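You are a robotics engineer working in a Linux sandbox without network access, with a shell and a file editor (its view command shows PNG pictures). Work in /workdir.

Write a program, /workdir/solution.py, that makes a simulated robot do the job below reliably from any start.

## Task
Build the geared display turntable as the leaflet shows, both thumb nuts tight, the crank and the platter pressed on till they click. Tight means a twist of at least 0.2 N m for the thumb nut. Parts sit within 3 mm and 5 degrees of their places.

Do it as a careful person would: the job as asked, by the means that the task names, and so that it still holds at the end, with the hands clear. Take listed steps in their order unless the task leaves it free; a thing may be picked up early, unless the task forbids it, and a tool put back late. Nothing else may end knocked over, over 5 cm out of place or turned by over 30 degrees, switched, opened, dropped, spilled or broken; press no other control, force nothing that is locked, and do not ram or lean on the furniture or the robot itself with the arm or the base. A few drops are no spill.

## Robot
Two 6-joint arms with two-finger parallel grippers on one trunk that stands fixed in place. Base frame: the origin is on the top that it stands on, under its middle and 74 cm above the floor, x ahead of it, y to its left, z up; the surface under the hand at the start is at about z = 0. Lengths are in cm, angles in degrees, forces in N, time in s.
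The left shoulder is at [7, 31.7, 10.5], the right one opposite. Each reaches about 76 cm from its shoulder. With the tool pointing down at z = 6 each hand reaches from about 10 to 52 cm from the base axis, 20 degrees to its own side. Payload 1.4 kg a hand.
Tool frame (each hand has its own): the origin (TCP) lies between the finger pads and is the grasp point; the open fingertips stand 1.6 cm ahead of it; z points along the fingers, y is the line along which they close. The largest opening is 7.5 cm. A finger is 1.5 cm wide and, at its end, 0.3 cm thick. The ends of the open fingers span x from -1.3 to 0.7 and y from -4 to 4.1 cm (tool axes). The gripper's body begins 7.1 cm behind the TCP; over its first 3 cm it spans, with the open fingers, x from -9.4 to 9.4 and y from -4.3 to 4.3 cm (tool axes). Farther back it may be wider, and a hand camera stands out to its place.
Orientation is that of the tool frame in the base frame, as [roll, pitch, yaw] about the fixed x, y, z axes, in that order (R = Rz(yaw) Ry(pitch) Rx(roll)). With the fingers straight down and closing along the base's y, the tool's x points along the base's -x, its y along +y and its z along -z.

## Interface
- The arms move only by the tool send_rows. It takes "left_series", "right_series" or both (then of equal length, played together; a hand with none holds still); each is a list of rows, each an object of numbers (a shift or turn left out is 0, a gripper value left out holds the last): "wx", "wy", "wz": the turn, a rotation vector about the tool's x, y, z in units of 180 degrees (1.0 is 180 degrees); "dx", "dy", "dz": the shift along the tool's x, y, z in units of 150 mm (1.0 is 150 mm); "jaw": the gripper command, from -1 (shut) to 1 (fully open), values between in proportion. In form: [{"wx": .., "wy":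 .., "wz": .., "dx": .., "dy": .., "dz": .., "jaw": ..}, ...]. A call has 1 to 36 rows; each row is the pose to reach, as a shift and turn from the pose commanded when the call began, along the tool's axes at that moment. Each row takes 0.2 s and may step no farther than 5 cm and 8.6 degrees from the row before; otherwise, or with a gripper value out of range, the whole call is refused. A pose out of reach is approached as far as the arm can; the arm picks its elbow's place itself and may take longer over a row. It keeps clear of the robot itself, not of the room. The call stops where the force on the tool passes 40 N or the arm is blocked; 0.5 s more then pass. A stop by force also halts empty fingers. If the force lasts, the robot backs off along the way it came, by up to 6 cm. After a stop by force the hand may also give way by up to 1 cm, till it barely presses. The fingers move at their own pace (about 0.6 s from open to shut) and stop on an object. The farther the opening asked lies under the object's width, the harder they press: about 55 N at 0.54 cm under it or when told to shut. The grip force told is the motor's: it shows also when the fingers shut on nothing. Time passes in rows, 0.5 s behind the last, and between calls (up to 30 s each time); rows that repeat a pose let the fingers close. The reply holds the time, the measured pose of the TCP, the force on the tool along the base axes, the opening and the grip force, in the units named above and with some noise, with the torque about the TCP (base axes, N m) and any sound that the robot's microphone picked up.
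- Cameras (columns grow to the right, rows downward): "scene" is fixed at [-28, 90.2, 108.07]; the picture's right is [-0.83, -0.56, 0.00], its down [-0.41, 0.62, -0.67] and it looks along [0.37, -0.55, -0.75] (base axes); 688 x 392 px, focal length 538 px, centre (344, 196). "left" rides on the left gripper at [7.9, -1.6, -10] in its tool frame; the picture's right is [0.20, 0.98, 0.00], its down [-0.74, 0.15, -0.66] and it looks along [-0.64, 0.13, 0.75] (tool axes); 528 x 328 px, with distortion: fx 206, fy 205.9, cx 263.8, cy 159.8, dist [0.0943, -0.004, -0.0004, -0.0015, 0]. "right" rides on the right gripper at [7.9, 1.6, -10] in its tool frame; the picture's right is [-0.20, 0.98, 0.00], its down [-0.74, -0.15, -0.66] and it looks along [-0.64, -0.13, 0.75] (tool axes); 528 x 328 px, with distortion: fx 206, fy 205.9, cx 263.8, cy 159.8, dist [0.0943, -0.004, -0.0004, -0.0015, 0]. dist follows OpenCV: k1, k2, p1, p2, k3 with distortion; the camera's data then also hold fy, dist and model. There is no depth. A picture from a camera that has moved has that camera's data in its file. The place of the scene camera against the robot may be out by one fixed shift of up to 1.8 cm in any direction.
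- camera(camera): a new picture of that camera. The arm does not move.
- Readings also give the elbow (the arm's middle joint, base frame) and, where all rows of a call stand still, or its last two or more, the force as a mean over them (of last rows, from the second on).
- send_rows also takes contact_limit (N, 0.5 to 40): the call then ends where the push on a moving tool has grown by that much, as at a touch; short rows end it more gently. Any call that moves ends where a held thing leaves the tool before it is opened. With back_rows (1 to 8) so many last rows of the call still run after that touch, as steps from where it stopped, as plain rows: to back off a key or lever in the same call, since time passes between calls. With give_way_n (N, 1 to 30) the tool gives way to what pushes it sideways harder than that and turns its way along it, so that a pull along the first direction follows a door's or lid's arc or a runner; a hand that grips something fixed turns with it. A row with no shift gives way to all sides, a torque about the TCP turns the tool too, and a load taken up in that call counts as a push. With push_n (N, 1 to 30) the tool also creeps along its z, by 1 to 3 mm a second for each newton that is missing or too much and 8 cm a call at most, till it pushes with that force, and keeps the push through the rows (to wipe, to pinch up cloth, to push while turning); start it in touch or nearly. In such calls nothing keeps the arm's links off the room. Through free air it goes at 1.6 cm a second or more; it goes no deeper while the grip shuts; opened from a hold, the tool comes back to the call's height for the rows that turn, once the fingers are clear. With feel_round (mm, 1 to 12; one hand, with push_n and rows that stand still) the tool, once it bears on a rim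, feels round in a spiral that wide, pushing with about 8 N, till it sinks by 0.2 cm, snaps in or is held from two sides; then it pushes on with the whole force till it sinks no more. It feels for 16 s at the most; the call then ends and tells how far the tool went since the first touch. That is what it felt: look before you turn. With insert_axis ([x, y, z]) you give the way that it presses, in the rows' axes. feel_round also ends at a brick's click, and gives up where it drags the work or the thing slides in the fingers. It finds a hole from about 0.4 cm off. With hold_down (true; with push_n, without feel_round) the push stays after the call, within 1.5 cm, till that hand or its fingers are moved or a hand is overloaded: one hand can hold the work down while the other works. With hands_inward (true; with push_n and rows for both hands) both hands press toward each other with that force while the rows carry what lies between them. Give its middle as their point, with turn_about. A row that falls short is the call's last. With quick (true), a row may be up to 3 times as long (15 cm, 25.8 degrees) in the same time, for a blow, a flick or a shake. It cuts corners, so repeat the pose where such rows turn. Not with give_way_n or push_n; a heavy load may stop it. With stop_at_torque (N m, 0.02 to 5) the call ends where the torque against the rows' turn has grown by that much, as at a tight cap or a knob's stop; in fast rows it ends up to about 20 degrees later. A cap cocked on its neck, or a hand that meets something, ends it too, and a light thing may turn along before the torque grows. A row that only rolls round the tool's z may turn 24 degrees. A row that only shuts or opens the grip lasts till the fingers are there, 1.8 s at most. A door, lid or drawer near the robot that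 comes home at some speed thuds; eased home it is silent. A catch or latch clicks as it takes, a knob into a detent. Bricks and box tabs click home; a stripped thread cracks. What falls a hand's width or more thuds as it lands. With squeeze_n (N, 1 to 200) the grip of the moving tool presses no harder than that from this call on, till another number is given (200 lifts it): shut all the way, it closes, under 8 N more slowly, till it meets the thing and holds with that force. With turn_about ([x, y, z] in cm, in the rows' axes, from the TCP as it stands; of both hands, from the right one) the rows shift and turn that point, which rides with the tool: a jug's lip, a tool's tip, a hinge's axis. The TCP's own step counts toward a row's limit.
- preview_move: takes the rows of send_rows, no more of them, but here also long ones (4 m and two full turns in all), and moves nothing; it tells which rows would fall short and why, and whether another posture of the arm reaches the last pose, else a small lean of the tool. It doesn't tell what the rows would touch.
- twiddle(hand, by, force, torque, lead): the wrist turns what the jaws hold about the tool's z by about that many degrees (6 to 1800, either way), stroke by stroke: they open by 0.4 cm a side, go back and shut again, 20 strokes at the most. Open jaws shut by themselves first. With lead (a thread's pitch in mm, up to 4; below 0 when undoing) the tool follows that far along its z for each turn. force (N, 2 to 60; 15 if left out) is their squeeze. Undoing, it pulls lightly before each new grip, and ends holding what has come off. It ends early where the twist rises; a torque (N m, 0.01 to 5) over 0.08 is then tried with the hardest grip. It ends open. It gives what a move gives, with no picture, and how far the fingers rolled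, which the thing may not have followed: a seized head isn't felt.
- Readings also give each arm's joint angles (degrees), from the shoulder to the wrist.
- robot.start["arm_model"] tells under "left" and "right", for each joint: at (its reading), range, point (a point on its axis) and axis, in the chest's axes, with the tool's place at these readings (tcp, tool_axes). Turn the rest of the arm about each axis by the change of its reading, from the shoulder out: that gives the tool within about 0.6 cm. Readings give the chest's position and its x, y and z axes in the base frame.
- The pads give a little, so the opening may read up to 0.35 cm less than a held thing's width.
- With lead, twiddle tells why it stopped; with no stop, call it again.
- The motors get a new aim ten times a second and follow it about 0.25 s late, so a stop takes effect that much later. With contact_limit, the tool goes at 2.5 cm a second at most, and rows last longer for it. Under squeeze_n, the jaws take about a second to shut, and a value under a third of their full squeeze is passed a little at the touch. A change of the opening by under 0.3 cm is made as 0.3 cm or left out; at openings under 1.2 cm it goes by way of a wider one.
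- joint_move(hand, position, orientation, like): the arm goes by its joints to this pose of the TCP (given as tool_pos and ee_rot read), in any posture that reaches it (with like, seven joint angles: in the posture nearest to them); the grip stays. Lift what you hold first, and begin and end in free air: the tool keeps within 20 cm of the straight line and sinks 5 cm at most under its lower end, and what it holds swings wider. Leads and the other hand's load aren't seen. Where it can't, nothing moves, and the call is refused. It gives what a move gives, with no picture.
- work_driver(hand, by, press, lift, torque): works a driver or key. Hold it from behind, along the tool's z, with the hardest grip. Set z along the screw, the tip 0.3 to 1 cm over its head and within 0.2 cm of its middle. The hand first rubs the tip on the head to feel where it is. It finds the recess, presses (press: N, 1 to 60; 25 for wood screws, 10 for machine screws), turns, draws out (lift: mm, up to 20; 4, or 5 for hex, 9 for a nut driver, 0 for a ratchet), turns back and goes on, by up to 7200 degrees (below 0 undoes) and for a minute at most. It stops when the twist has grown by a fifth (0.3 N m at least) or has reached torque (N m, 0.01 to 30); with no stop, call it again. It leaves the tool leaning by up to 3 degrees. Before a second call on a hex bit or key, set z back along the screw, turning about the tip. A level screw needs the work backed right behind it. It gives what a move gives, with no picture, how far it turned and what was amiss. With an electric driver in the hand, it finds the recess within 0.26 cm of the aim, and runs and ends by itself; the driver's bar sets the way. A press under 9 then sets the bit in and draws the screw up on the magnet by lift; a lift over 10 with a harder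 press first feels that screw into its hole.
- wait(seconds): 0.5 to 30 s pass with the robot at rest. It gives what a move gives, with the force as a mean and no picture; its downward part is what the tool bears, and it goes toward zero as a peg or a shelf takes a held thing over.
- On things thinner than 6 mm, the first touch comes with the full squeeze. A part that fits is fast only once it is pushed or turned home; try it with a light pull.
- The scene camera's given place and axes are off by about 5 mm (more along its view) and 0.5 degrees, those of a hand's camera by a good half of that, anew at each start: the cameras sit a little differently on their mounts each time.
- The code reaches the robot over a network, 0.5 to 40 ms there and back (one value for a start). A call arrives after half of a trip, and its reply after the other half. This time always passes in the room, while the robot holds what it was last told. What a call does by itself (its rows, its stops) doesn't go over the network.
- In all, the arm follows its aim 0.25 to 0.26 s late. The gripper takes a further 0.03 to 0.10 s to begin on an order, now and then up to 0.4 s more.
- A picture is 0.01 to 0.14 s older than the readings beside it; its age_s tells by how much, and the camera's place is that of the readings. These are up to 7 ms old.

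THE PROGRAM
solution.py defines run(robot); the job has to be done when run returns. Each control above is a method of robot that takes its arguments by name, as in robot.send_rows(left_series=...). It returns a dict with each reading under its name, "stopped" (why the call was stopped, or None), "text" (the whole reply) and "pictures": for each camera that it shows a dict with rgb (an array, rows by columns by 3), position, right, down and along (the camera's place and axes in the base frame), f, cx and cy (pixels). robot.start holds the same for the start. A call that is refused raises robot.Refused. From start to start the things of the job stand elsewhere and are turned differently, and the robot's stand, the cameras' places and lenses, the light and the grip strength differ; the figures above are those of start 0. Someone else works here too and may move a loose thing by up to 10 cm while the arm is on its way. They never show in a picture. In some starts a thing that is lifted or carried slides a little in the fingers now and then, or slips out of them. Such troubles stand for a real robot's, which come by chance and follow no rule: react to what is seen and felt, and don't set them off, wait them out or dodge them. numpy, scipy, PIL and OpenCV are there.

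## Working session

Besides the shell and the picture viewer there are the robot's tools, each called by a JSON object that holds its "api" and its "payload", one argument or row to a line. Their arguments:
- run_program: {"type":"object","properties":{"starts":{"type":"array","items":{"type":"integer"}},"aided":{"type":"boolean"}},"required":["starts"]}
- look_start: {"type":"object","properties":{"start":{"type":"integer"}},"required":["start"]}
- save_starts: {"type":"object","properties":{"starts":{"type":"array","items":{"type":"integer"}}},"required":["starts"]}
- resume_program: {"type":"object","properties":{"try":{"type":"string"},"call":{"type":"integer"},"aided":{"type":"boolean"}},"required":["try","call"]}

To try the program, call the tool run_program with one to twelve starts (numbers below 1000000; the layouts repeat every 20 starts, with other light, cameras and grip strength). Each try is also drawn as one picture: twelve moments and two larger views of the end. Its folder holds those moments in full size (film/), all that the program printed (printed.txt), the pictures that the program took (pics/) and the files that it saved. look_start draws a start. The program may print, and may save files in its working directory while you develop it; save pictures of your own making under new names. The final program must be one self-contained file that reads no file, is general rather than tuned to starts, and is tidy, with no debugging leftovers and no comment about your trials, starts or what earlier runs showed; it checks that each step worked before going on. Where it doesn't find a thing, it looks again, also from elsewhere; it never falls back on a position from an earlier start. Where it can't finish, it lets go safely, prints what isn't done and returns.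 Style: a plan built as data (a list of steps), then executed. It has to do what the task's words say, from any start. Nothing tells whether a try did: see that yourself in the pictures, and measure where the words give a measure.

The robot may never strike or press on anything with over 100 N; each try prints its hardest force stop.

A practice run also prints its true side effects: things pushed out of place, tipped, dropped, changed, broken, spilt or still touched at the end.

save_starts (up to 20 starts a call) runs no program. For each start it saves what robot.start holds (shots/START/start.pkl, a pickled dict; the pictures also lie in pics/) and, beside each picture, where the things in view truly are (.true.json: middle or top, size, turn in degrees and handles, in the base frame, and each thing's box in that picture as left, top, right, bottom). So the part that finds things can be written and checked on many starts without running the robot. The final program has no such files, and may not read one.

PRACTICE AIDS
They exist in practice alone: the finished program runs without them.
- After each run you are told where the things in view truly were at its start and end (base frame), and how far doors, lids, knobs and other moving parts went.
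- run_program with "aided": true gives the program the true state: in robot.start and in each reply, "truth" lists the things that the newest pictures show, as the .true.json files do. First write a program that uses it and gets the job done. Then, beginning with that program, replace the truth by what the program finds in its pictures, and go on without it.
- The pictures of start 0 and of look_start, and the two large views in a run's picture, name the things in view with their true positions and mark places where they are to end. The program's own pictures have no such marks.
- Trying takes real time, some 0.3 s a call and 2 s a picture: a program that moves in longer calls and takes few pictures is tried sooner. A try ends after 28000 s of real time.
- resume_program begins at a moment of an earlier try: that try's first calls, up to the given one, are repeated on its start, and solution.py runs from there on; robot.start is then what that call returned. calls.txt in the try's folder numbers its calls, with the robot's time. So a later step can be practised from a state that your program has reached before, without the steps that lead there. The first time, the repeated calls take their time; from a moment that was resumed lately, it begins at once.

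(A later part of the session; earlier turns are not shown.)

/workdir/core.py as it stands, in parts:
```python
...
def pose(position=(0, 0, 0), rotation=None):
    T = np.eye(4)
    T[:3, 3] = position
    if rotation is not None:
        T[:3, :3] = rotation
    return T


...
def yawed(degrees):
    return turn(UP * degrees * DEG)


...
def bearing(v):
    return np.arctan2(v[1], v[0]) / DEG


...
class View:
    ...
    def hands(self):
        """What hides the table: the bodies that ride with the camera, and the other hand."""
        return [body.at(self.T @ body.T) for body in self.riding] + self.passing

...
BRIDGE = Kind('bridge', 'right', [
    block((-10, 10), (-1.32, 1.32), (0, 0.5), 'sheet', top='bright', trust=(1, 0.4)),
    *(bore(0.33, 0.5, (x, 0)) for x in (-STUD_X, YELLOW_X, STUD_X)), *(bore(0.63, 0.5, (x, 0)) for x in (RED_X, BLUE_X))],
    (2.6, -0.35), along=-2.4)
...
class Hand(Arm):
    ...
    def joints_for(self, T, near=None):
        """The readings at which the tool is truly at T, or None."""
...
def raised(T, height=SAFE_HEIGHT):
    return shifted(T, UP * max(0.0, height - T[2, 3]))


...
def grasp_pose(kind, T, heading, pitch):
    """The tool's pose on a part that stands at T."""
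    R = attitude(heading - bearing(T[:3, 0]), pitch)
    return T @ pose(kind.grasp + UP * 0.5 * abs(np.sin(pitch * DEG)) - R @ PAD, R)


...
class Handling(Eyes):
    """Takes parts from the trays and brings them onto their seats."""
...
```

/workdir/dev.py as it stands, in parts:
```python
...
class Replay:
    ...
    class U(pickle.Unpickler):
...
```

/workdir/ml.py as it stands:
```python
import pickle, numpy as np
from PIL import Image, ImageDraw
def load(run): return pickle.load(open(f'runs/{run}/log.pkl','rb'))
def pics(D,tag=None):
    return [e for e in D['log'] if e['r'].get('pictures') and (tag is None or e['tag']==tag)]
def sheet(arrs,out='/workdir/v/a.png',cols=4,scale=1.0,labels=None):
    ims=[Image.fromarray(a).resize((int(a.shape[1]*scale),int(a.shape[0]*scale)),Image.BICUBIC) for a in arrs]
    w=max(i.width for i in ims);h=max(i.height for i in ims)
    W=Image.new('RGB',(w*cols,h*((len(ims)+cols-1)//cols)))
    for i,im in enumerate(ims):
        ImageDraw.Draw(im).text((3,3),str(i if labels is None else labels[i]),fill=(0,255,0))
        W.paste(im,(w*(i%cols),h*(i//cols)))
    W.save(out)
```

```bash
cd /workdir; cat > t20.py <<'E'
from tl import *
import dev,json,glob
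class R0:
    Refused=Exception
    def __init__(s,k): s.start=pickle.load(open(f'shots/{k}/start.pkl','rb'))
def world(k):
    W=Handling(R0(k)); T={}
    for fn in glob.glob(f'shots/{k}/pics/*.true.json'):
        for t in json.load(open(fn))['things']: T[t['name']]=t
    return W,T
def P(t,z): return pose((*t['centre'][:2],z),yawed(t['yaw']))
if __name__=='__main__':
  for k in range(20):
    W,T=world(k)
    if 'bridge' not in T: print(k,'nobridge'); continue
    A,B=P(T['bridge'],1.4),P(T['turntable base'],4.2); res=[]
    for side,h in W.hands.items():
        for rel in(0,180):
            best=(-99,)
            for along in(-2.4,0,2.4):
                for pitch in(-5,0,10,20,30,40):
                    room=99
                    for U in(A,B):
                        tool=grasp_pose(BRIDGE,U@pose((along+2.4,0,0)),bearing(U[:3,0])+rel,pitch)
                        for V in(tool,raised(tool)):
                            q=h.joints_for(V); room=min(room,-99 if q is None else h.chain.room(q))
                    best=max(best,(min(round(room),8)-abs(pitch)/20-abs(along)/10,round(room),along,pitch))
            if best[0]>-12: res.append((side[0],rel,*best[1:]))
    print(k,T['bridge']['centre'][:2],T['turntable base']['yaw'],res)
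E
python t20.py
```

```text
0 [21.8, -14.6] -41.0 [('l', 0, 14, 0, 20), ('r', 0, -4, 2.4, -5), ('r', 180, 10, 0, 40)]
1 [21.6, -28.8] 18.0 [('l', 0, 5, -2.4, 40), ('r', 0, 5, 0, 0)]
2 [22.3, -22.5] 161.0 [('r', 0, 2, -2.4, -5), ('r', 180, 2, -2.4, 20)]
3 [22.3, -22.5] -90.0 [('l', 0, 13, 0, 30), ('r', 180, 10, 0, 10)]
4 [20.6, -31.4] -174.0 [('r', 180, 4, 0, 0)]
5 [22.6, -33.0] 175.0 [('r', 0, 8, 2.4, 0), ('r', 180, 6, 0, -5)]
6 [22.2, -15.0] -9.0 [('l', 0, 12, 0, 20), ('r', 180, -10, 0, -5)]
7 [22.3, -22.5] 40.0 [('l', 0, -1, 0, 30), ('r', 0, 4, -2.4, 0)]
8 [19.6, -24.5] 172.0 [('r', 0, 4, -2.4, -5), ('r', 180, 11, -2.4, 20)]
9 [17.3, -22.5] 74.0 [('r', 0, 1, -2.4, 0)]
10 [21.8, -11.2] 2.0 [('l', 0, 19, 0, 20), ('r', 180, -1, -2.4, -5)]
11 [22.3, -22.5] 175.0 [('r', 0, 6, 2.4, -5), ('r', 180, 9, 0, 10)]
12 [22.1, -21.8] 0.0 [('l', 0, 17, 0, 30), ('r', 0, 6, -2.4, -5), ('r', 180, 8, -2.4, 0)]
13 [22.0, -20.5] 160.0 [('r', 0, 6, 0, -5), ('r', 180, 8, 0, 20)]
14 [22.3, -22.5] 170.0 [('r', 0, 6, 0, -5), ('r', 180, 9, 0, 20)]
15 [17.4, -21.2] 21.0 [('l', 0, 12, 0, 30), ('r', 0, -2, 0, 0), ('r', 180, -7, -2.4, -5)]
16 [22.3, -22.5] 177.0 [('r', 0, 7, 0, -5), ('r', 180, 10, 0, 10)]
17 [21.7, -22.5] -106.0 [('l', 0, 20, -2.4, 30), ('r', 180, 9, 0, 10)]
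18 [22.6, -29.7] 10.0 [('l', 0, 13, -2.4, 40), ('r', 0, 8, 2.4, 10), ('r', 180, -1, -2.4, -5)]
19 [21.4, -20.1] -28.0 [('l', 0, 19, 0, 30), ('r', 0, 2, 2.4, -5), ('r', 180, 5, 2.4, -5)]
```

```bash
cd /workdir; ls; wc -l src/*.py dev.py solution.py; cat solution.py; cat build.py
```

```text
__pycache__
ba.py
build.py
cal.py
core.py
dev.py
exp_axles.py
kit0.py
lab.py
ml.py
mont.py
pics
runs
shots
solution.py
src
start0
t1.py
t10.py
t11.py
t12.py
t13.py
t14.py
t15.py
t16.py
t17.py
t18.py
t19.py
t2.py
t20.py
t3.py
t4.py
t5.py
t6.py
t7.py
t8.py
t9.py
tl.py
v
   84 src/a_geom.py
  201 src/b_solids.py
  285 src/c_view.py
  224 src/d_arm.py
  134 src/e_kit.py
  182 src/f_belief.py
  114 src/g_motion.py
  341 src/h_seeing.py
  236 src/i_handling.py
   58 dev.py
   45 solution.py
 1904 total
import sys,time; sys.path.insert(0,'/workdir')
from core import *
import dev
def f(x): return np.round(x,2).tolist()
FROM=None
def main(R):
    t0=time.process_time()
    if FROM: W=dev.restore(f'/workdir/runs/{FROM[0]}/state{FROM[1]}.pkl',R)
    else:
        W=Handling(R)
        W.parts=[Part(f'{k.name} {i}',k) for i,k in enumerate([AXLE]*3+[DOUBLE_GEAR,SMALL_GEAR,TALL_GEAR,SPACER,SPACER,BRIDGE,NUT,NUT,CRANK,PLATTER])]
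        W.survey()
    rh=Handling.refit_held
    def refit_held(s,hand,part,views,sure):
        T=rh(s,hand,part,views,sure); print('  held',R.n,len(views),f'{part.fit.share:.2f}/{part.fit.found:.0f}',f((inverse(W.base.T)@T)[:3,3]),f(lean(T)),f(part.local[:3,3])); return T
    Handling.refit_held=refit_held
    places=[(RED_X,1,2.3),(YELLOW_X,1,2.3),(BLUE_X,1,2.3),(YELLOW_X,2.3,5.3),(RED_X,2.3,5.3),(BLUE_X,2.3,5.3),(-STUD_X,1.7,5.6),(STUD_X,1.7,5.6)]
    for k,(part,(x,z,entry)) in enumerate(zip(W.parts,places)):
        if part.fitted: continue
        dev.save(W,f'state{k}.pkl')
        hand=W.hands['left']; seat=pose((x,0,z)); n0=R.n
        grip=W.pick(hand,part,W.base.T@seat); print(part.name,n0,f(grip),hand.width,f(part.local[:3,3]))
        low=grasp_pose(part.kind,W.base.T@seat,grip.placing,grip.pitch)
        W.go(hand,shifted(low,UP*(entry+2-z)))
        W.look(hand,W.base)
        ob=W.other(hand); hands=[ob,hand]
        back=W.post(ob,part,apply(W.base.T,(x,0,entry)),[hand.q,hand.joints_for(low,hand.q),hand.joints_for(raised(low),hand.q)])
        T=W.refit_held(hand,part,W.stereo(hands),False)
        W.hover(hand,part,T,seat,entry,0.9,0.08)
        for attempt in range(3):
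            W.line_up(hand,hands,part,seat,entry)
            ok=hand.bear_down(part.local[:3,3],part.T[2,3]-entry+0.3,5); print('  in',ok,R.n)
            T=W.refit_held(hand,part,W.stereo(hands),True)
            if ok: break
            W.move(hand,W.line(hand,shifted(hand.T,UP*0.6),0.3),learn=False)
        else: return
        print('  sunk',W.sink(hand,part,z+0.05,5)); T=W.refit_held(hand,part,W.stereo(hands),True)
        hand.send([hand.slack()]*2); hand.send([hand.aim]*2,opening=opening_for(part.kind))
        part.put(T,W.base); part.fitted=True
        W.move(hand,W.line(hand,shifted(hand.T,UP*3),0.7))
        V=W.stereo(hands); fit=W.fit_part(part,V,T,spread_of((.1,.1,.3),(2,2,.5))); part.put(fit.T); print('  final',f(part.local[:3,3]),f(lean(fit.T)),f(fit.share))
        if back: W.move(ob,back)
    dev.save(W,f'state8.pkl'); print(R.n,'cpu',round(time.process_time()-t0))
    return W
def run(robot): main(dev.Recorder(robot))
import glob,sys
def source(): return ''.join(open(f).read() for f in sorted(glob.glob('/workdir/src/*.py')))
if __name__=='__main__':
    open('/workdir/core.py','w').write(source())
```

```bash
cd /workdir; cat src/a_geom.py src/b_solids.py src/c_view.py
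```

```text
import copy
import itertools
import re
from collections import namedtuple

import cv2
import numpy as np
from scipy.linalg import block_diag
from scipy.spatial import ConvexHull
from scipy.spatial.transform import Rotation

# ---------------------------------------------------------------- poses (4 x 4 matrices, cm)

UP = np.array([0.0, 0.0, 1.0])
DEG = np.pi / 180


def pose(position=(0, 0, 0), rotation=None):
    T = np.eye(4)
    T[:3, 3] = position
    if rotation is not None:
        T[:3, :3] = rotation
    return T


def turn(vector):
    return cv2.Rodrigues(np.asarray(vector, float))[0]


def turn_vector(R):
    return Rotation.from_matrix(R).as_rotvec()


def yawed(degrees):
    return turn(UP * degrees * DEG)


def inverse(T):
    return pose(-T[:3, :3].T @ T[:3, 3], T[:3, :3].T)


def apply(T, points):
    return np.asarray(points, float) @ T[:3, :3].T + T[:3, 3]


def nudged(T, twist):
    """T shifted by twist[:3] and turned about its own origin by twist[3:], in the outer axes."""
    return pose(T[:3, 3] + twist[:3], turn(twist[3:]) @ T[:3, :3])


def gap(A, B):
    """The twist that nudges B onto A."""
    return np.r_[A[:3, 3] - B[:3, 3], turn_vector(A[:3, :3] @ B[:3, :3].T)]


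def shifted(T, shift):
    return pose(T[:3, 3] + shift, T[:3, :3])


def norm(v):
    return np.linalg.norm(v, axis=-1)


def unit(v):
    v = np.asarray(v, float)
    return v / (norm(v)[..., None] + 1e-12)


def bearing(v):
    return np.arctan2(v[1], v[0]) / DEG


def wrapped(angle, period=360.0):
    return (angle + period / 2) % period - period / 2


def lean(T):
    """Degrees between T's z and the vertical."""
    return np.arccos(np.clip(T[2, 2], -1, 1)) / DEG


def true_rotation(M):
    u, _, vt = np.linalg.svd(M)
    return u @ vt


# ---------------------------------------------------------------- solids

PAINTS = {  # usual colour, and by how much the light may change it
    'wood': (215, 185, 135, 0), 'plate': (70, 72, 75, 0), 'flank': (95, 85, 65, 0), 'tray': (160, 167, 175, 0),
    'red': (200, 42, 42, 0), 'dark red': (140, 28, 28, 0), 'blue': (40, 95, 205, 0), 'dark blue': (25, 62, 145, 0),
    'yellow': (228, 178, 32, 0), 'dark yellow': (150, 112, 12, 0), 'brass': (150, 108, 30, 0),
    'black': (40, 40, 40, 0), 'soot': (62, 62, 62, 30), 'white': (240, 238, 228, 0), 'dark white': (200, 198, 190, 0),
    'hole': (12, 10, 8, 0), 'finger': (66, 64, 60, 0), 'rack': (130, 134, 140, 90),
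    'steel': (125, 120, 112, 105), 'sheet': (150, 150, 150, 170), 'bright': (215, 215, 218, 150), 'unknown': (128, 128, 128, 500),
}
PAINT = {name: k for k, name in enumerate(PAINTS)}
COLOUR, DOUBT = np.hsplit(np.array(list(PAINTS.values()), float), [3])


def tint(rgb):
    """Colour with the brightness taken out."""
    return 700 * (rgb + 10) / (rgb.sum(-1, keepdims=True) + 30)


class Cylinder:
    """Upright cylinder; trust weighs its top rim, flanks and bottom rim as edges to look for."""

    def __init__(self, radius, z0, z1, paint, at=(0, 0), top=None, trust=(1, 1, 1), count=None):
        self.radius, self.z0, self.z1, self.at = radius, z0, z1, np.array(at, float)
        self.paint, self.top, self.trust = PAINT[paint], PAINT[top or paint], trust
        self.count = count or (int(np.clip(radius * 32, 16, 72)), int((z1 - z0) / 0.17))

    def outline(self, eye):
        around, along = self.count
        a = np.arange(around) * 2 * np.pi / around
        ring = self.at + self.radius * np.c_[np.cos(a), np.sin(a)]
        tangent = np.c_[-np.sin(a), np.cos(a), np.zeros(around)]
        to_eye = eye[:2] - self.at
        half = np.arccos(min(1.0, self.radius / max(norm(to_eye), 1e-6)))
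        heights = self.z0 + (self.z1 - self.z0) * (np.arange(along) + 0.5) / max(along, 1)
        pieces = [(np.c_[ring, np.full(around, self.z1)], tangent, self.trust[0]),
                  (np.c_[ring, np.full(around, self.z0)], tangent, self.trust[2])]
        for side in (-1, 1):
            b = bearing(to_eye) * DEG + side * half
            foot = self.at + self.radius * np.array([np.cos(b), np.sin(b)])
            pieces.append((np.c_[np.tile(foot, (along, 1)), heights], np.tile(UP, (along, 1)), self.trust[1]))
        return [piece for piece in pieces if piece[2] and len(piece[0])]

    def hit(self, eye, rays):
        o = eye[:2] - self.at
        a = rays[:, 0] ** 2 + rays[:, 1] ** 2 + 1e-12
        b = rays[:, :2] @ o
        root = b * b - a * (o @ o - self.radius ** 2)
        half = np.sqrt(np.maximum(root, 0))
        dz = np.where(abs(rays[:, 2]) < 1e-9, 1e-9, rays[:, 2])
        t0, t1 = (self.z0 - eye[2]) / dz, (self.z1 - eye[2]) / dz
        wall, cap = (-b - half) / a, np.minimum(t0, t1)
        enter = np.maximum(wall, cap)
        inside = (root > 0) & (enter > 0) & (enter <= np.minimum((-b + half) / a, np.maximum(t0, t1)))
        return np.where(inside, enter, np.inf), np.where(cap > wall, self.top, self.paint)

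    def distance(self, points):
        out = np.stack([norm(points[:, :2] - self.at) - self.radius,
                        np.maximum(points[:, 2] - self.z1, self.z0 - points[:, 2])], -1)
        return norm(np.maximum(out, 0)) + np.minimum(out.max(-1), 0)

    def corners(self):
        a = np.arange(12) * np.pi / 6
        ring = self.at + self.radius * np.c_[np.cos(a), np.sin(a)]
        return np.vstack([np.c_[ring, np.full(12, z)] for z in (self.z0, self.z1)])


class Wheel(Cylinder):
    """Toothed wheel; widths are a tooth's at its tip and root, phase is the first tooth's place in pitches."""

    def __init__(self, teeth, radius, root, widths, z0, z1, paint, top, phase=0.0, trust=(1, 0.5)):
        super().__init__(radius, z0, z1, paint, top=top)
        self.pitch, self.radii = 2 * np.pi / teeth, (radius, root)
        self.halves = (widths[0] / 2 / radius, widths[1] / 2 / root)
        self.first = phase * self.pitch
        middles = self.first + np.arange(teeth) * self.pitch
        self.pieces = []
        for z, weight in zip((z1, z0), trust):
            for side in (-1, 1):
                tip, foot = (np.c_[r * np.cos(middles + side * a), r * np.sin(middles + side * a), np.full(teeth, z)]
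                             for r, a in zip(self.radii, self.halves))
                self.pieces += [(tip + (foot - tip) * share, unit(foot - tip), weight) for share in (0.25, 0.55)]

    def toothless(self, trust):
        disc = Cylinder(np.mean(self.radii), self.z0, self.z1, 'unknown', trust=(trust,) * 3)
        disc.paint, disc.top = self.paint, self.top
        return disc

    def outline(self, eye):
        return self.pieces

    def hit(self, eye, rays):
        enter, _ = super().hit(eye, rays)
        depth, paint = np.full(len(rays), np.inf), np.full(len(rays), self.paint)
        near = np.flatnonzero(np.isfinite(enter))
        t = enter[near, None] + np.linspace(1e-4, 1.3, 16)
        p = eye + rays[near, None] * t[..., None]
        angle = abs(wrapped(np.arctan2(p[..., 1], p[..., 0]) - self.first, self.pitch))
        inside = (norm(p[..., :2]) < np.interp(angle, self.halves, self.radii)) & (p[..., 2] >= self.z0)
        first, rows = inside.argmax(1), np.arange(len(near))
        depth[near] = np.where(inside.any(1), t[rows, first], np.inf)
        paint[near[p[rows, first, 2] > self.z1 - 1e-3]] = self.top
        return depth, paint


class Hull:
    """Convex solid; edges lists (from, to, trust) of the corners to look for."""

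    def __init__(self, points, paint, top=None, edges=(), step=0.4):
        self.points, self.making = np.array(points, float), (paint, top, edges, step)
        self.planes = np.unique(ConvexHull(self.points).equations.round(6), axis=0)
        self.paints = np.where(self.planes[:, 2] > 0.99, PAINT[top or paint], PAINT[paint])
        self.pieces = []
        for i, j, trust in edges:
            a, b = self.points[i], self.points[j]
            n = max(1, int(norm(b - a) / step + 0.37))
            if trust:
                self.pieces.append((a + np.outer((np.arange(n) + 0.5) / n, b - a),
                                    np.tile(unit(b - a), (n, 1)), trust))

    def outline(self, eye):
        return self.pieces

    def hit(self, eye, rays):
        slope = rays @ self.planes[:, :3].T
        slope[abs(slope) < 1e-9] = 1e-9
        t = -(self.planes[:, :3] @ eye + self.planes[:, 3]) / slope
        entering = np.where(slope < 0, t, -np.inf)
        enter, leave = entering.max(1), np.where(slope > 0, t, np.inf).min(1)
        return np.where((enter > 0) & (enter <= leave), enter, np.inf), self.paints[entering.argmax(1)]

    def moved(self, shift):
        return Hull(self.points + shift, *self.making)

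    def distance(self, points):
        return (points @ self.planes[:, :3].T + self.planes[:, 3]).max(1)

    def corners(self):
        return self.points


def prism(polygon, z0, z1, paint, top=None, trust=(1, 1), step=0.4):
    n = len(polygon)
    points = [(x, y, z) for z in (z1, z0) for x, y in polygon]
    edges = [(k * n + i, k * n + (i + 1) % n, trust[k]) for k in (0, 1) for i in range(n)]
    return Hull(points, paint, top, edges, step)


def block(x, y, z, paint, **more):
    return prism([(x[0], y[0]), (x[1], y[0]), (x[1], y[1]), (x[0], y[1])], z[0], z[1], paint, **more)


def bore(radius, z, at=(0, 0), trust=1):
    return Cylinder(radius, z, z + 0.004, 'hole', at, trust=(trust, 0, 0))


class Body:
    """Solids that move together; by_tint if its edges are to be sought by hue alone."""

    def __init__(self, name, solids, T=None, by_tint=False):
        self.name, self.solids, self.by_tint = name, solids, by_tint
        self.T = np.eye(4) if T is None else T
        corners = np.vstack([s.corners() for s in solids])
        self.middle = (corners.min(0) + corners.max(0)) / 2
        self.reach = norm(corners - self.middle).max() * 1.05

    def at(self, T, name=None):
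        other = copy.copy(self)
        other.T, other.name = T, name or self.name
        return other

    def distance(self, points):
        own = apply(inverse(self.T), points)
        return np.min([s.distance(own) for s in self.solids], 0)

    def outline(self, eye):
        """Edge points and tangents (own frame) seen from eye (outer frame), with their trust."""
        eye = apply(inverse(self.T), eye)
        pieces = [piece for s in self.solids for piece in s.outline(eye)] + [(np.zeros((0, 3)),) * 2 + (0,)]
        return (np.vstack([p[0] for p in pieces]), np.vstack([p[1] for p in pieces]),
                np.concatenate([np.full(len(p[0]), float(p[2])) for p in pieces]))


def cast(bodies, eye, rays):
    """Distance, paint and body number of what each unit ray from eye meets first."""
    depth = np.full(len(rays), np.inf)
    paint = np.where(rays[:, 2] < -0.2, PAINT['wood'], PAINT['unknown'])
    owner = np.full(len(rays), -1)
    for k, body in enumerate(bodies):
        to_middle = apply(body.T, body.middle) - eye
        near = np.flatnonzero(to_middle @ to_middle - (rays @ to_middle) ** 2 < body.reach ** 2)
        if not len(near):
            continue
        own_eye, own_rays = apply(inverse(body.T), eye), rays[near] @ body.T[:3, :3]
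        for solid in body.solids:
            t, p = solid.hit(own_eye, own_rays)
            first = t < depth[near]
            depth[near[first]], paint[near[first]], owner[near[first]] = t[first], p[first], k
    return depth, paint, owner


# ---------------------------------------------------------------- pictures and fitting

class View:
    """A picture with its lens and the camera's pose T (x right, y down, z along)."""

    def __init__(self, picture):
        self.raw = np.asarray(picture['rgb'], np.float32)
        self.balance(np.ones(3))
        self.size = np.array(self.rgb.shape[1::-1])
        self.f = np.array([picture['f'], picture.get('fy', picture['f'])], float)
        self.c = np.array([picture['cx'], picture['cy']], float)
        self.dist = np.array(picture.get('dist', np.zeros(5)), float)
        axes = np.array([picture[k] for k in ('right', 'down', 'along')], float).T
        self.told = pose(picture['position'], true_rotation(axes))
        self.T = self.told
        self.riding, self.passing = [], []

    @property
    def hands(self):
        """What hides the table: the bodies that ride with the camera, and the other hand."""
        return [body.at(self.T @ body.T) for body in self.riding] + self.passing

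    def balance(self, gains):
        """Takes the colour cast out; what is burnt out stays white."""
        burnt = np.clip((self.raw.min(-1, keepdims=True) - 225) / 25, 0, 1)
        self.rgb = (self.raw * (gains + (1 - gains) * burnt)).astype(np.float32)
        self.images, self.slopes = (self.rgb, tint(self.rgb)), {}

    def shows(self, points, around=()):
        """Which points are in the picture and hidden neither by a hand nor by these bodies."""
        seen = self.sees(points)
        way = points[seen] - self.eye
        seen[seen] = cast(self.hands + list(around), self.eye, unit(way))[0] > norm(way) - 0.15
        return seen

    @property
    def eye(self):
        return self.T[:3, 3]

    def project(self, points):
        p = (np.asarray(points, float) - self.eye) @ self.T[:3, :3]
        z = np.maximum(p[..., 2], 1e-3)
        x, y = np.clip(p[..., 0] / z, -2.5, 2.5), np.clip(p[..., 1] / z, -2.5, 2.5)
        k1, k2, p1, p2, k3 = self.dist
        r = x * x + y * y
        s = 1 + r * (k1 + r * (k2 + r * k3))
        return np.stack([x * s + 2 * p1 * x * y + p2 * (r + 2 * x * x),
                         y * s + p1 * (r + 2 * y * y) + 2 * p2 * x * y], -1) * self.f + self.c

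    def rays(self, pixels):
        K = np.array([[self.f[0], 0, self.c[0]], [0, self.f[1], self.c[1]], [0, 0, 1]])
        flat = cv2.undistortPoints(np.asarray(pixels, float).reshape(-1, 1, 2), K, self.dist)[:, 0]
        return unit(np.c_[flat, np.ones(len(flat))]) @ self.T[:3, :3].T

    def on_plane(self, pixels, z):
        rays = self.rays(pixels)
        return self.eye + rays * ((z - self.eye[2]) / np.minimum(rays[:, 2], -0.02))[:, None]

    def within(self, pixels, margin=3):
        return ((pixels >= margin) & (pixels <= self.size - 1 - margin)).all(-1)

    def sees(self, points, margin=3):
        return self.within(self.project(points), margin) & ((points - self.eye) @ self.T[:3, 2] > 2)

    def flow(self, points, pivot):
        """How the pixels of these points move with a twist about pivot: n x 2 x 6."""
        here = self.project(points)
        by_shift = np.stack([(self.project(points + d) - here) / 0.01 for d in np.eye(3) * 0.01], -1)
        return np.concatenate([by_shift, np.cross((points - pivot)[:, None], by_shift)], -1)

    def slope(self, blur, by_tint):
        """Colour gradients of the blurred picture, scaled so that a step reads its height."""
        if (blur, by_tint) not in self.slopes:
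            soft = cv2.GaussianBlur(self.images[by_tint], (0, 0), blur)
            gain = 2.5 * np.hypot(blur, 1.0) / 8
            self.slopes[blur, by_tint] = [cv2.Sobel(soft, cv2.CV_32F, *d, scale=gain) for d in ((1, 0), (0, 1))]
        return self.slopes[blur, by_tint]


def sample(image, pixels, how=cv2.INTER_LINEAR):
    flat = np.asarray(pixels, np.float32).reshape(-1, 2)
    rows = -(-len(flat) // 1024)
    grid = np.zeros((rows * 1024, 2), np.float32)
    grid[:len(flat)] = flat
    out = cv2.remap(image, grid.reshape(rows, 1024, 2), None, how, borderMode=cv2.BORDER_REPLICATE)
    return out.reshape(rows * 1024, -1)[:len(flat)].reshape(pixels.shape[:-1] + image.shape[2:])


def edge_strength(step, expected):
    """0 to 1: how well colour steps pass for edges with the expected change (zeros if any will do)."""
    size = norm(step)
    agree = np.einsum('...k,...k', step, expected) / (size + 1e-6)
    gate = np.where(expected.any(-1), np.clip((agree - 0.15) / 0.55, 0, 1), 0.8)
    return gate * size ** 2 / (size ** 2 + 22.0 ** 2)


class Edges:
    """The edges of a body that a view should show, given the other bodies around it."""

    def __init__(self, view, body, around, slack=2.0):
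        self.view, self.body = view, body
        points, tangents, trust = body.outline(view.eye)
        world = apply(body.T, points)
        keep = view.sees(world, 4)
        self.points, self.tangents, self.trust, self.index = points, tangents, trust, np.arange(len(points))
        self.expected = np.zeros((len(points), 3))
        self.keep(keep)
        if len(self):
            self.label(around, slack)

    def __len__(self):
        return len(self.points)

    def keep(self, which):
        for name in ('points', 'tangents', 'trust', 'expected', 'index'):
            setattr(self, name, getattr(self, name)[which])

    def label(self, around, slack):
        view, n = self.view, len(self)
        pixels, normals = self.lines()
        to_point = apply(self.body.T, self.points) - view.eye
        rays = np.vstack([unit(to_point)] + [view.rays(pixels + normals * d) for d in (-1.3, 1.3, -slack, slack)])
        bodies = [self.body] + [b for b in around if b.name != self.body.name]
        depth, paint, owner = (a.reshape(5, n) for a in cast(bodies, view.eye, rays))
        distance = norm(to_point)
        covered = ((owner[1:] > 0) & (depth[1:] < distance - 0.9)).any(0)
        colour = tint(COLOUR) if self.body.by_tint else COLOUR
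        change = colour[paint[2]] - colour[paint[1]]
        self.expected = unit(change) * (norm(change)[:, None] > DOUBT[paint[1]] + DOUBT[paint[2]])
        self.keep((depth[0] > distance - 0.12) & ~covered & (paint[1] != paint[2]))

    def lines(self):
        world = apply(self.body.T, self.points)
        pixels = self.view.project(world)
        along = unit(self.view.project(world + self.tangents @ self.body.T[:3, :3].T * 0.01) - pixels)
        return pixels, along[:, ::-1] * (1, -1)

    def match(self, spread):
        """Pixels, normals, offsets to the likeliest edges nearby, and the strengths of those."""
        pixels, normals = self.lines()
        reach = int(min(2.5 * spread + 1, 14) * 2)
        t = np.arange(-reach - 3, reach + 4) / 2
        line = pixels[:, None] + normals[:, None] * t[:, None]
        along = (normals[:, ::-1] * (1, -1))[:, None]
        image = self.view.images[self.body.by_tint]
        profile = sum(sample(image, line + along * d, cv2.INTER_CUBIC) for d in (-0.8, 0, 0.8)) / 3
        step = (profile[:, 4:] + profile[:, 3:-1] - profile[:, 1:-3] - profile[:, :-4]) * 0.8
        size, t = norm(step), t[3:-3]
        before, here, after = size[:, :-2], size[:, 1:-1], size[:, 2:]
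        strength = edge_strength(step[:, 1:-1], self.expected[:, None]) * ((here >= before) & (here > after))
        offset = t + 0.25 * np.clip((after - before) / np.maximum(2 * here - before - after, 1e-6), -1, 1)
        best = (strength * here ** 0.3 * np.exp(-0.5 * (offset / (1.5 * spread)) ** 2)).argmax(1)
        rows = np.arange(len(self))
        return pixels, normals, offset[rows, best], strength[rows, best] * self.view.within(pixels)

    def support(self):
        """The trusted edge points that lie on an edge of the picture, and all trusted ones."""
        if not len(self):
            return 0.0, 0.0
        _, _, offset, strength = self.match(0.8)
        return float((self.trust * np.minimum(1, 1.6 * strength) * np.exp(-0.5 * (offset / 0.9) ** 2)).sum()), \
            float(self.trust.sum())


Fit = namedtuple('Fit', 'T found share certainty')


def spread_of(shift, degrees, axes=np.eye(3), lever=(0, 0, 0)):
    """Square root of a twist's covariance, from the deviations along and about axes through a pivot.

    lever leads from the pivot to the origin of the pose that the twist nudges.
    """
    carry = np.eye(6)
    carry[:3, 3:] = np.cross(np.eye(3), lever).T
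    return carry @ np.kron(np.eye(2), axes) @ np.diag(np.r_[np.broadcast_to(shift, 3), np.broadcast_to(degrees, 3) * DEG])


class Fitter:
    """Moves one pose, a camera's or a body's, until the model's edges lie on the pictures' edges.

    With a body, the views are taken as they are and the body moves; without one, the single view
    moves against the marks. root is the prior's spread, as spread_of gives it.
    """

    def __init__(self, views, around, root, body=None, marks=(), mean=None):
        self.views, self.around, self.root, self.body = views, around, root, body
        self.marks = [body] if body else marks
        self.mover, self.sign = (body, 1) if body else (views[0], -1)
        self.mean = self.mover.T if mean is None else mean

    def edges(self, slack=2.0):
        found = [Edges(v, m, self.around + v.hands, slack) for v in self.views for m in self.marks]
        return [e for e in found if len(e)]

    def flow(self, e):
        return self.sign * e.view.flow(apply(e.body.T, e.points), self.mover.T[:3, 3]) @ self.root

    def whitened(self):
        return np.linalg.solve(self.root, gap(self.mover.T, self.mean))

    def guesses(self, count):
        """The likeliest poses within the prior, by random search on ever sharper pictures."""
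        edges = self.edges()
        total = sum(len(e) for e in edges)
        if total < 8:
            return [self.mover.T]
        random = np.random.default_rng(0)
        for e in edges:
            e.keep(random.random(len(e)) < max(170 / total, 12 / len(e)))
        terms = [(e, *e.lines(), self.flow(e).astype(np.float32)) for e in edges if len(e)]
        flows = np.vstack([t[3] for t in terms])
        size, axes = np.linalg.eigh(np.einsum('nij,nik->jk', flows, flows) / len(flows))
        size = np.sqrt(np.maximum(size, 1e-9))
        trust = sum(e.trust.sum() for e in edges)

        def score(x, blur):
            total = 0
            for e, pixels, normals, flow in terms:
                at = pixels + (x.astype(np.float32) @ flow.reshape(-1, 6).T).reshape(len(x), -1, 2)
                gx, gy = (sample(g, at) for g in e.view.slope(blur, e.body.by_tint))
                step = gx * normals[:, :1].astype(np.float32) + gy * normals[:, 1:].astype(np.float32)
                total = total + (edge_strength(step * 0.6, e.expected.astype(np.float32))
                                 * e.view.within(at, 0)) @ e.trust
            return total / trust - 0.004 * (x ** 2).sum(1)

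        def leaders(x, value, apart, count):
            chosen = []
            for k in np.argsort(-value)[:300]:
                if all(norm(((x[k] - c) @ axes) * size) > apart for c in chosen):
                    chosen.append(x[k])
                    if len(chosen) == count:
                        break
            return np.array(chosen)

        x = random.normal(size=(int(np.clip(60 * np.prod(np.maximum(size / 2.5, 1)), 200, 2500)), 6)) * 1.15
        x[0] = 0
        blurs = [b for b in (5.0, 3.5, 2.2) if b < size.max() * 0.6] + [1.4, 1.4]
        for blur in blurs:
            best = leaders(x, score(x, blur), blur * 1.2, 10)
            steps = (random.normal(size=(len(best), 40, 6)) * np.minimum(0.55 * blur / size, 0.5)) @ axes.T
            steps[:, 0] = 0
            x = (best[:, None] + steps).reshape(-1, 6)
        return [nudged(self.mover.T, self.root @ x) for x in leaders(x, score(x, 1.4), 2.5, count)]

    def refine(self, spreads):
        normal = np.eye(6)
        for k, spread in enumerate(spreads):
            if k % 3 == 0:
                edges = self.edges(max(2.0, spread))
            if not edges:
                break
            rows, misses, weights = [], [], []
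            for e in edges:
                _, normals, offset, strength = e.match(spread)
                rows.append(np.einsum('ni,nij->nj', normals, self.flow(e)))
                misses.append(offset)
                weights.append(strength * e.trust)
            J, miss, weight = np.vstack(rows), np.concatenate(misses), np.concatenate(weights)
            x, step = self.whitened(), np.zeros(6)
            for _ in range(4):
                w = weight / (1 + ((miss - J @ step) / spread) ** 2) ** 2 / (0.6 + spread) ** 2
                normal = J.T @ (J * w[:, None]) + np.eye(6)
                step = np.linalg.solve(normal, J.T @ (w * miss) - x)
            self.mover.T = nudged(self.mover.T, self.root @ step)
        found, total = np.sum([e.support() for e in self.edges()] + [(0, 1e-6)], 0)
        whiten = np.linalg.inv(self.root)
        return Fit(self.mover.T, found, found / total, whiten.T @ (normal - np.eye(6)) @ whiten)

    def run(self, tries=3, enough=2.0):
        """The best fit. Unless a share of enough is reached from where the pose stands, coarse guesses are tried too."""
        def attempt(T):
            self.mover.T = T
            fit = self.refine((2.5, 1.8, 1.2, 0.9, 0.7, 0.7))
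            return fit.found * (0.5 + fit.share) - 0.5 * (self.whitened() ** 2).sum(), fit

        start = self.mover.T
        fits = [attempt(start)]
        if tries and fits[0][1].share < enough:
            self.mover.T = start
            fits += [attempt(T) for T in self.guesses(tries)]
        best = max(fits, key=lambda f: f[0])[1]
        self.mover.T = best.T
        return best
```

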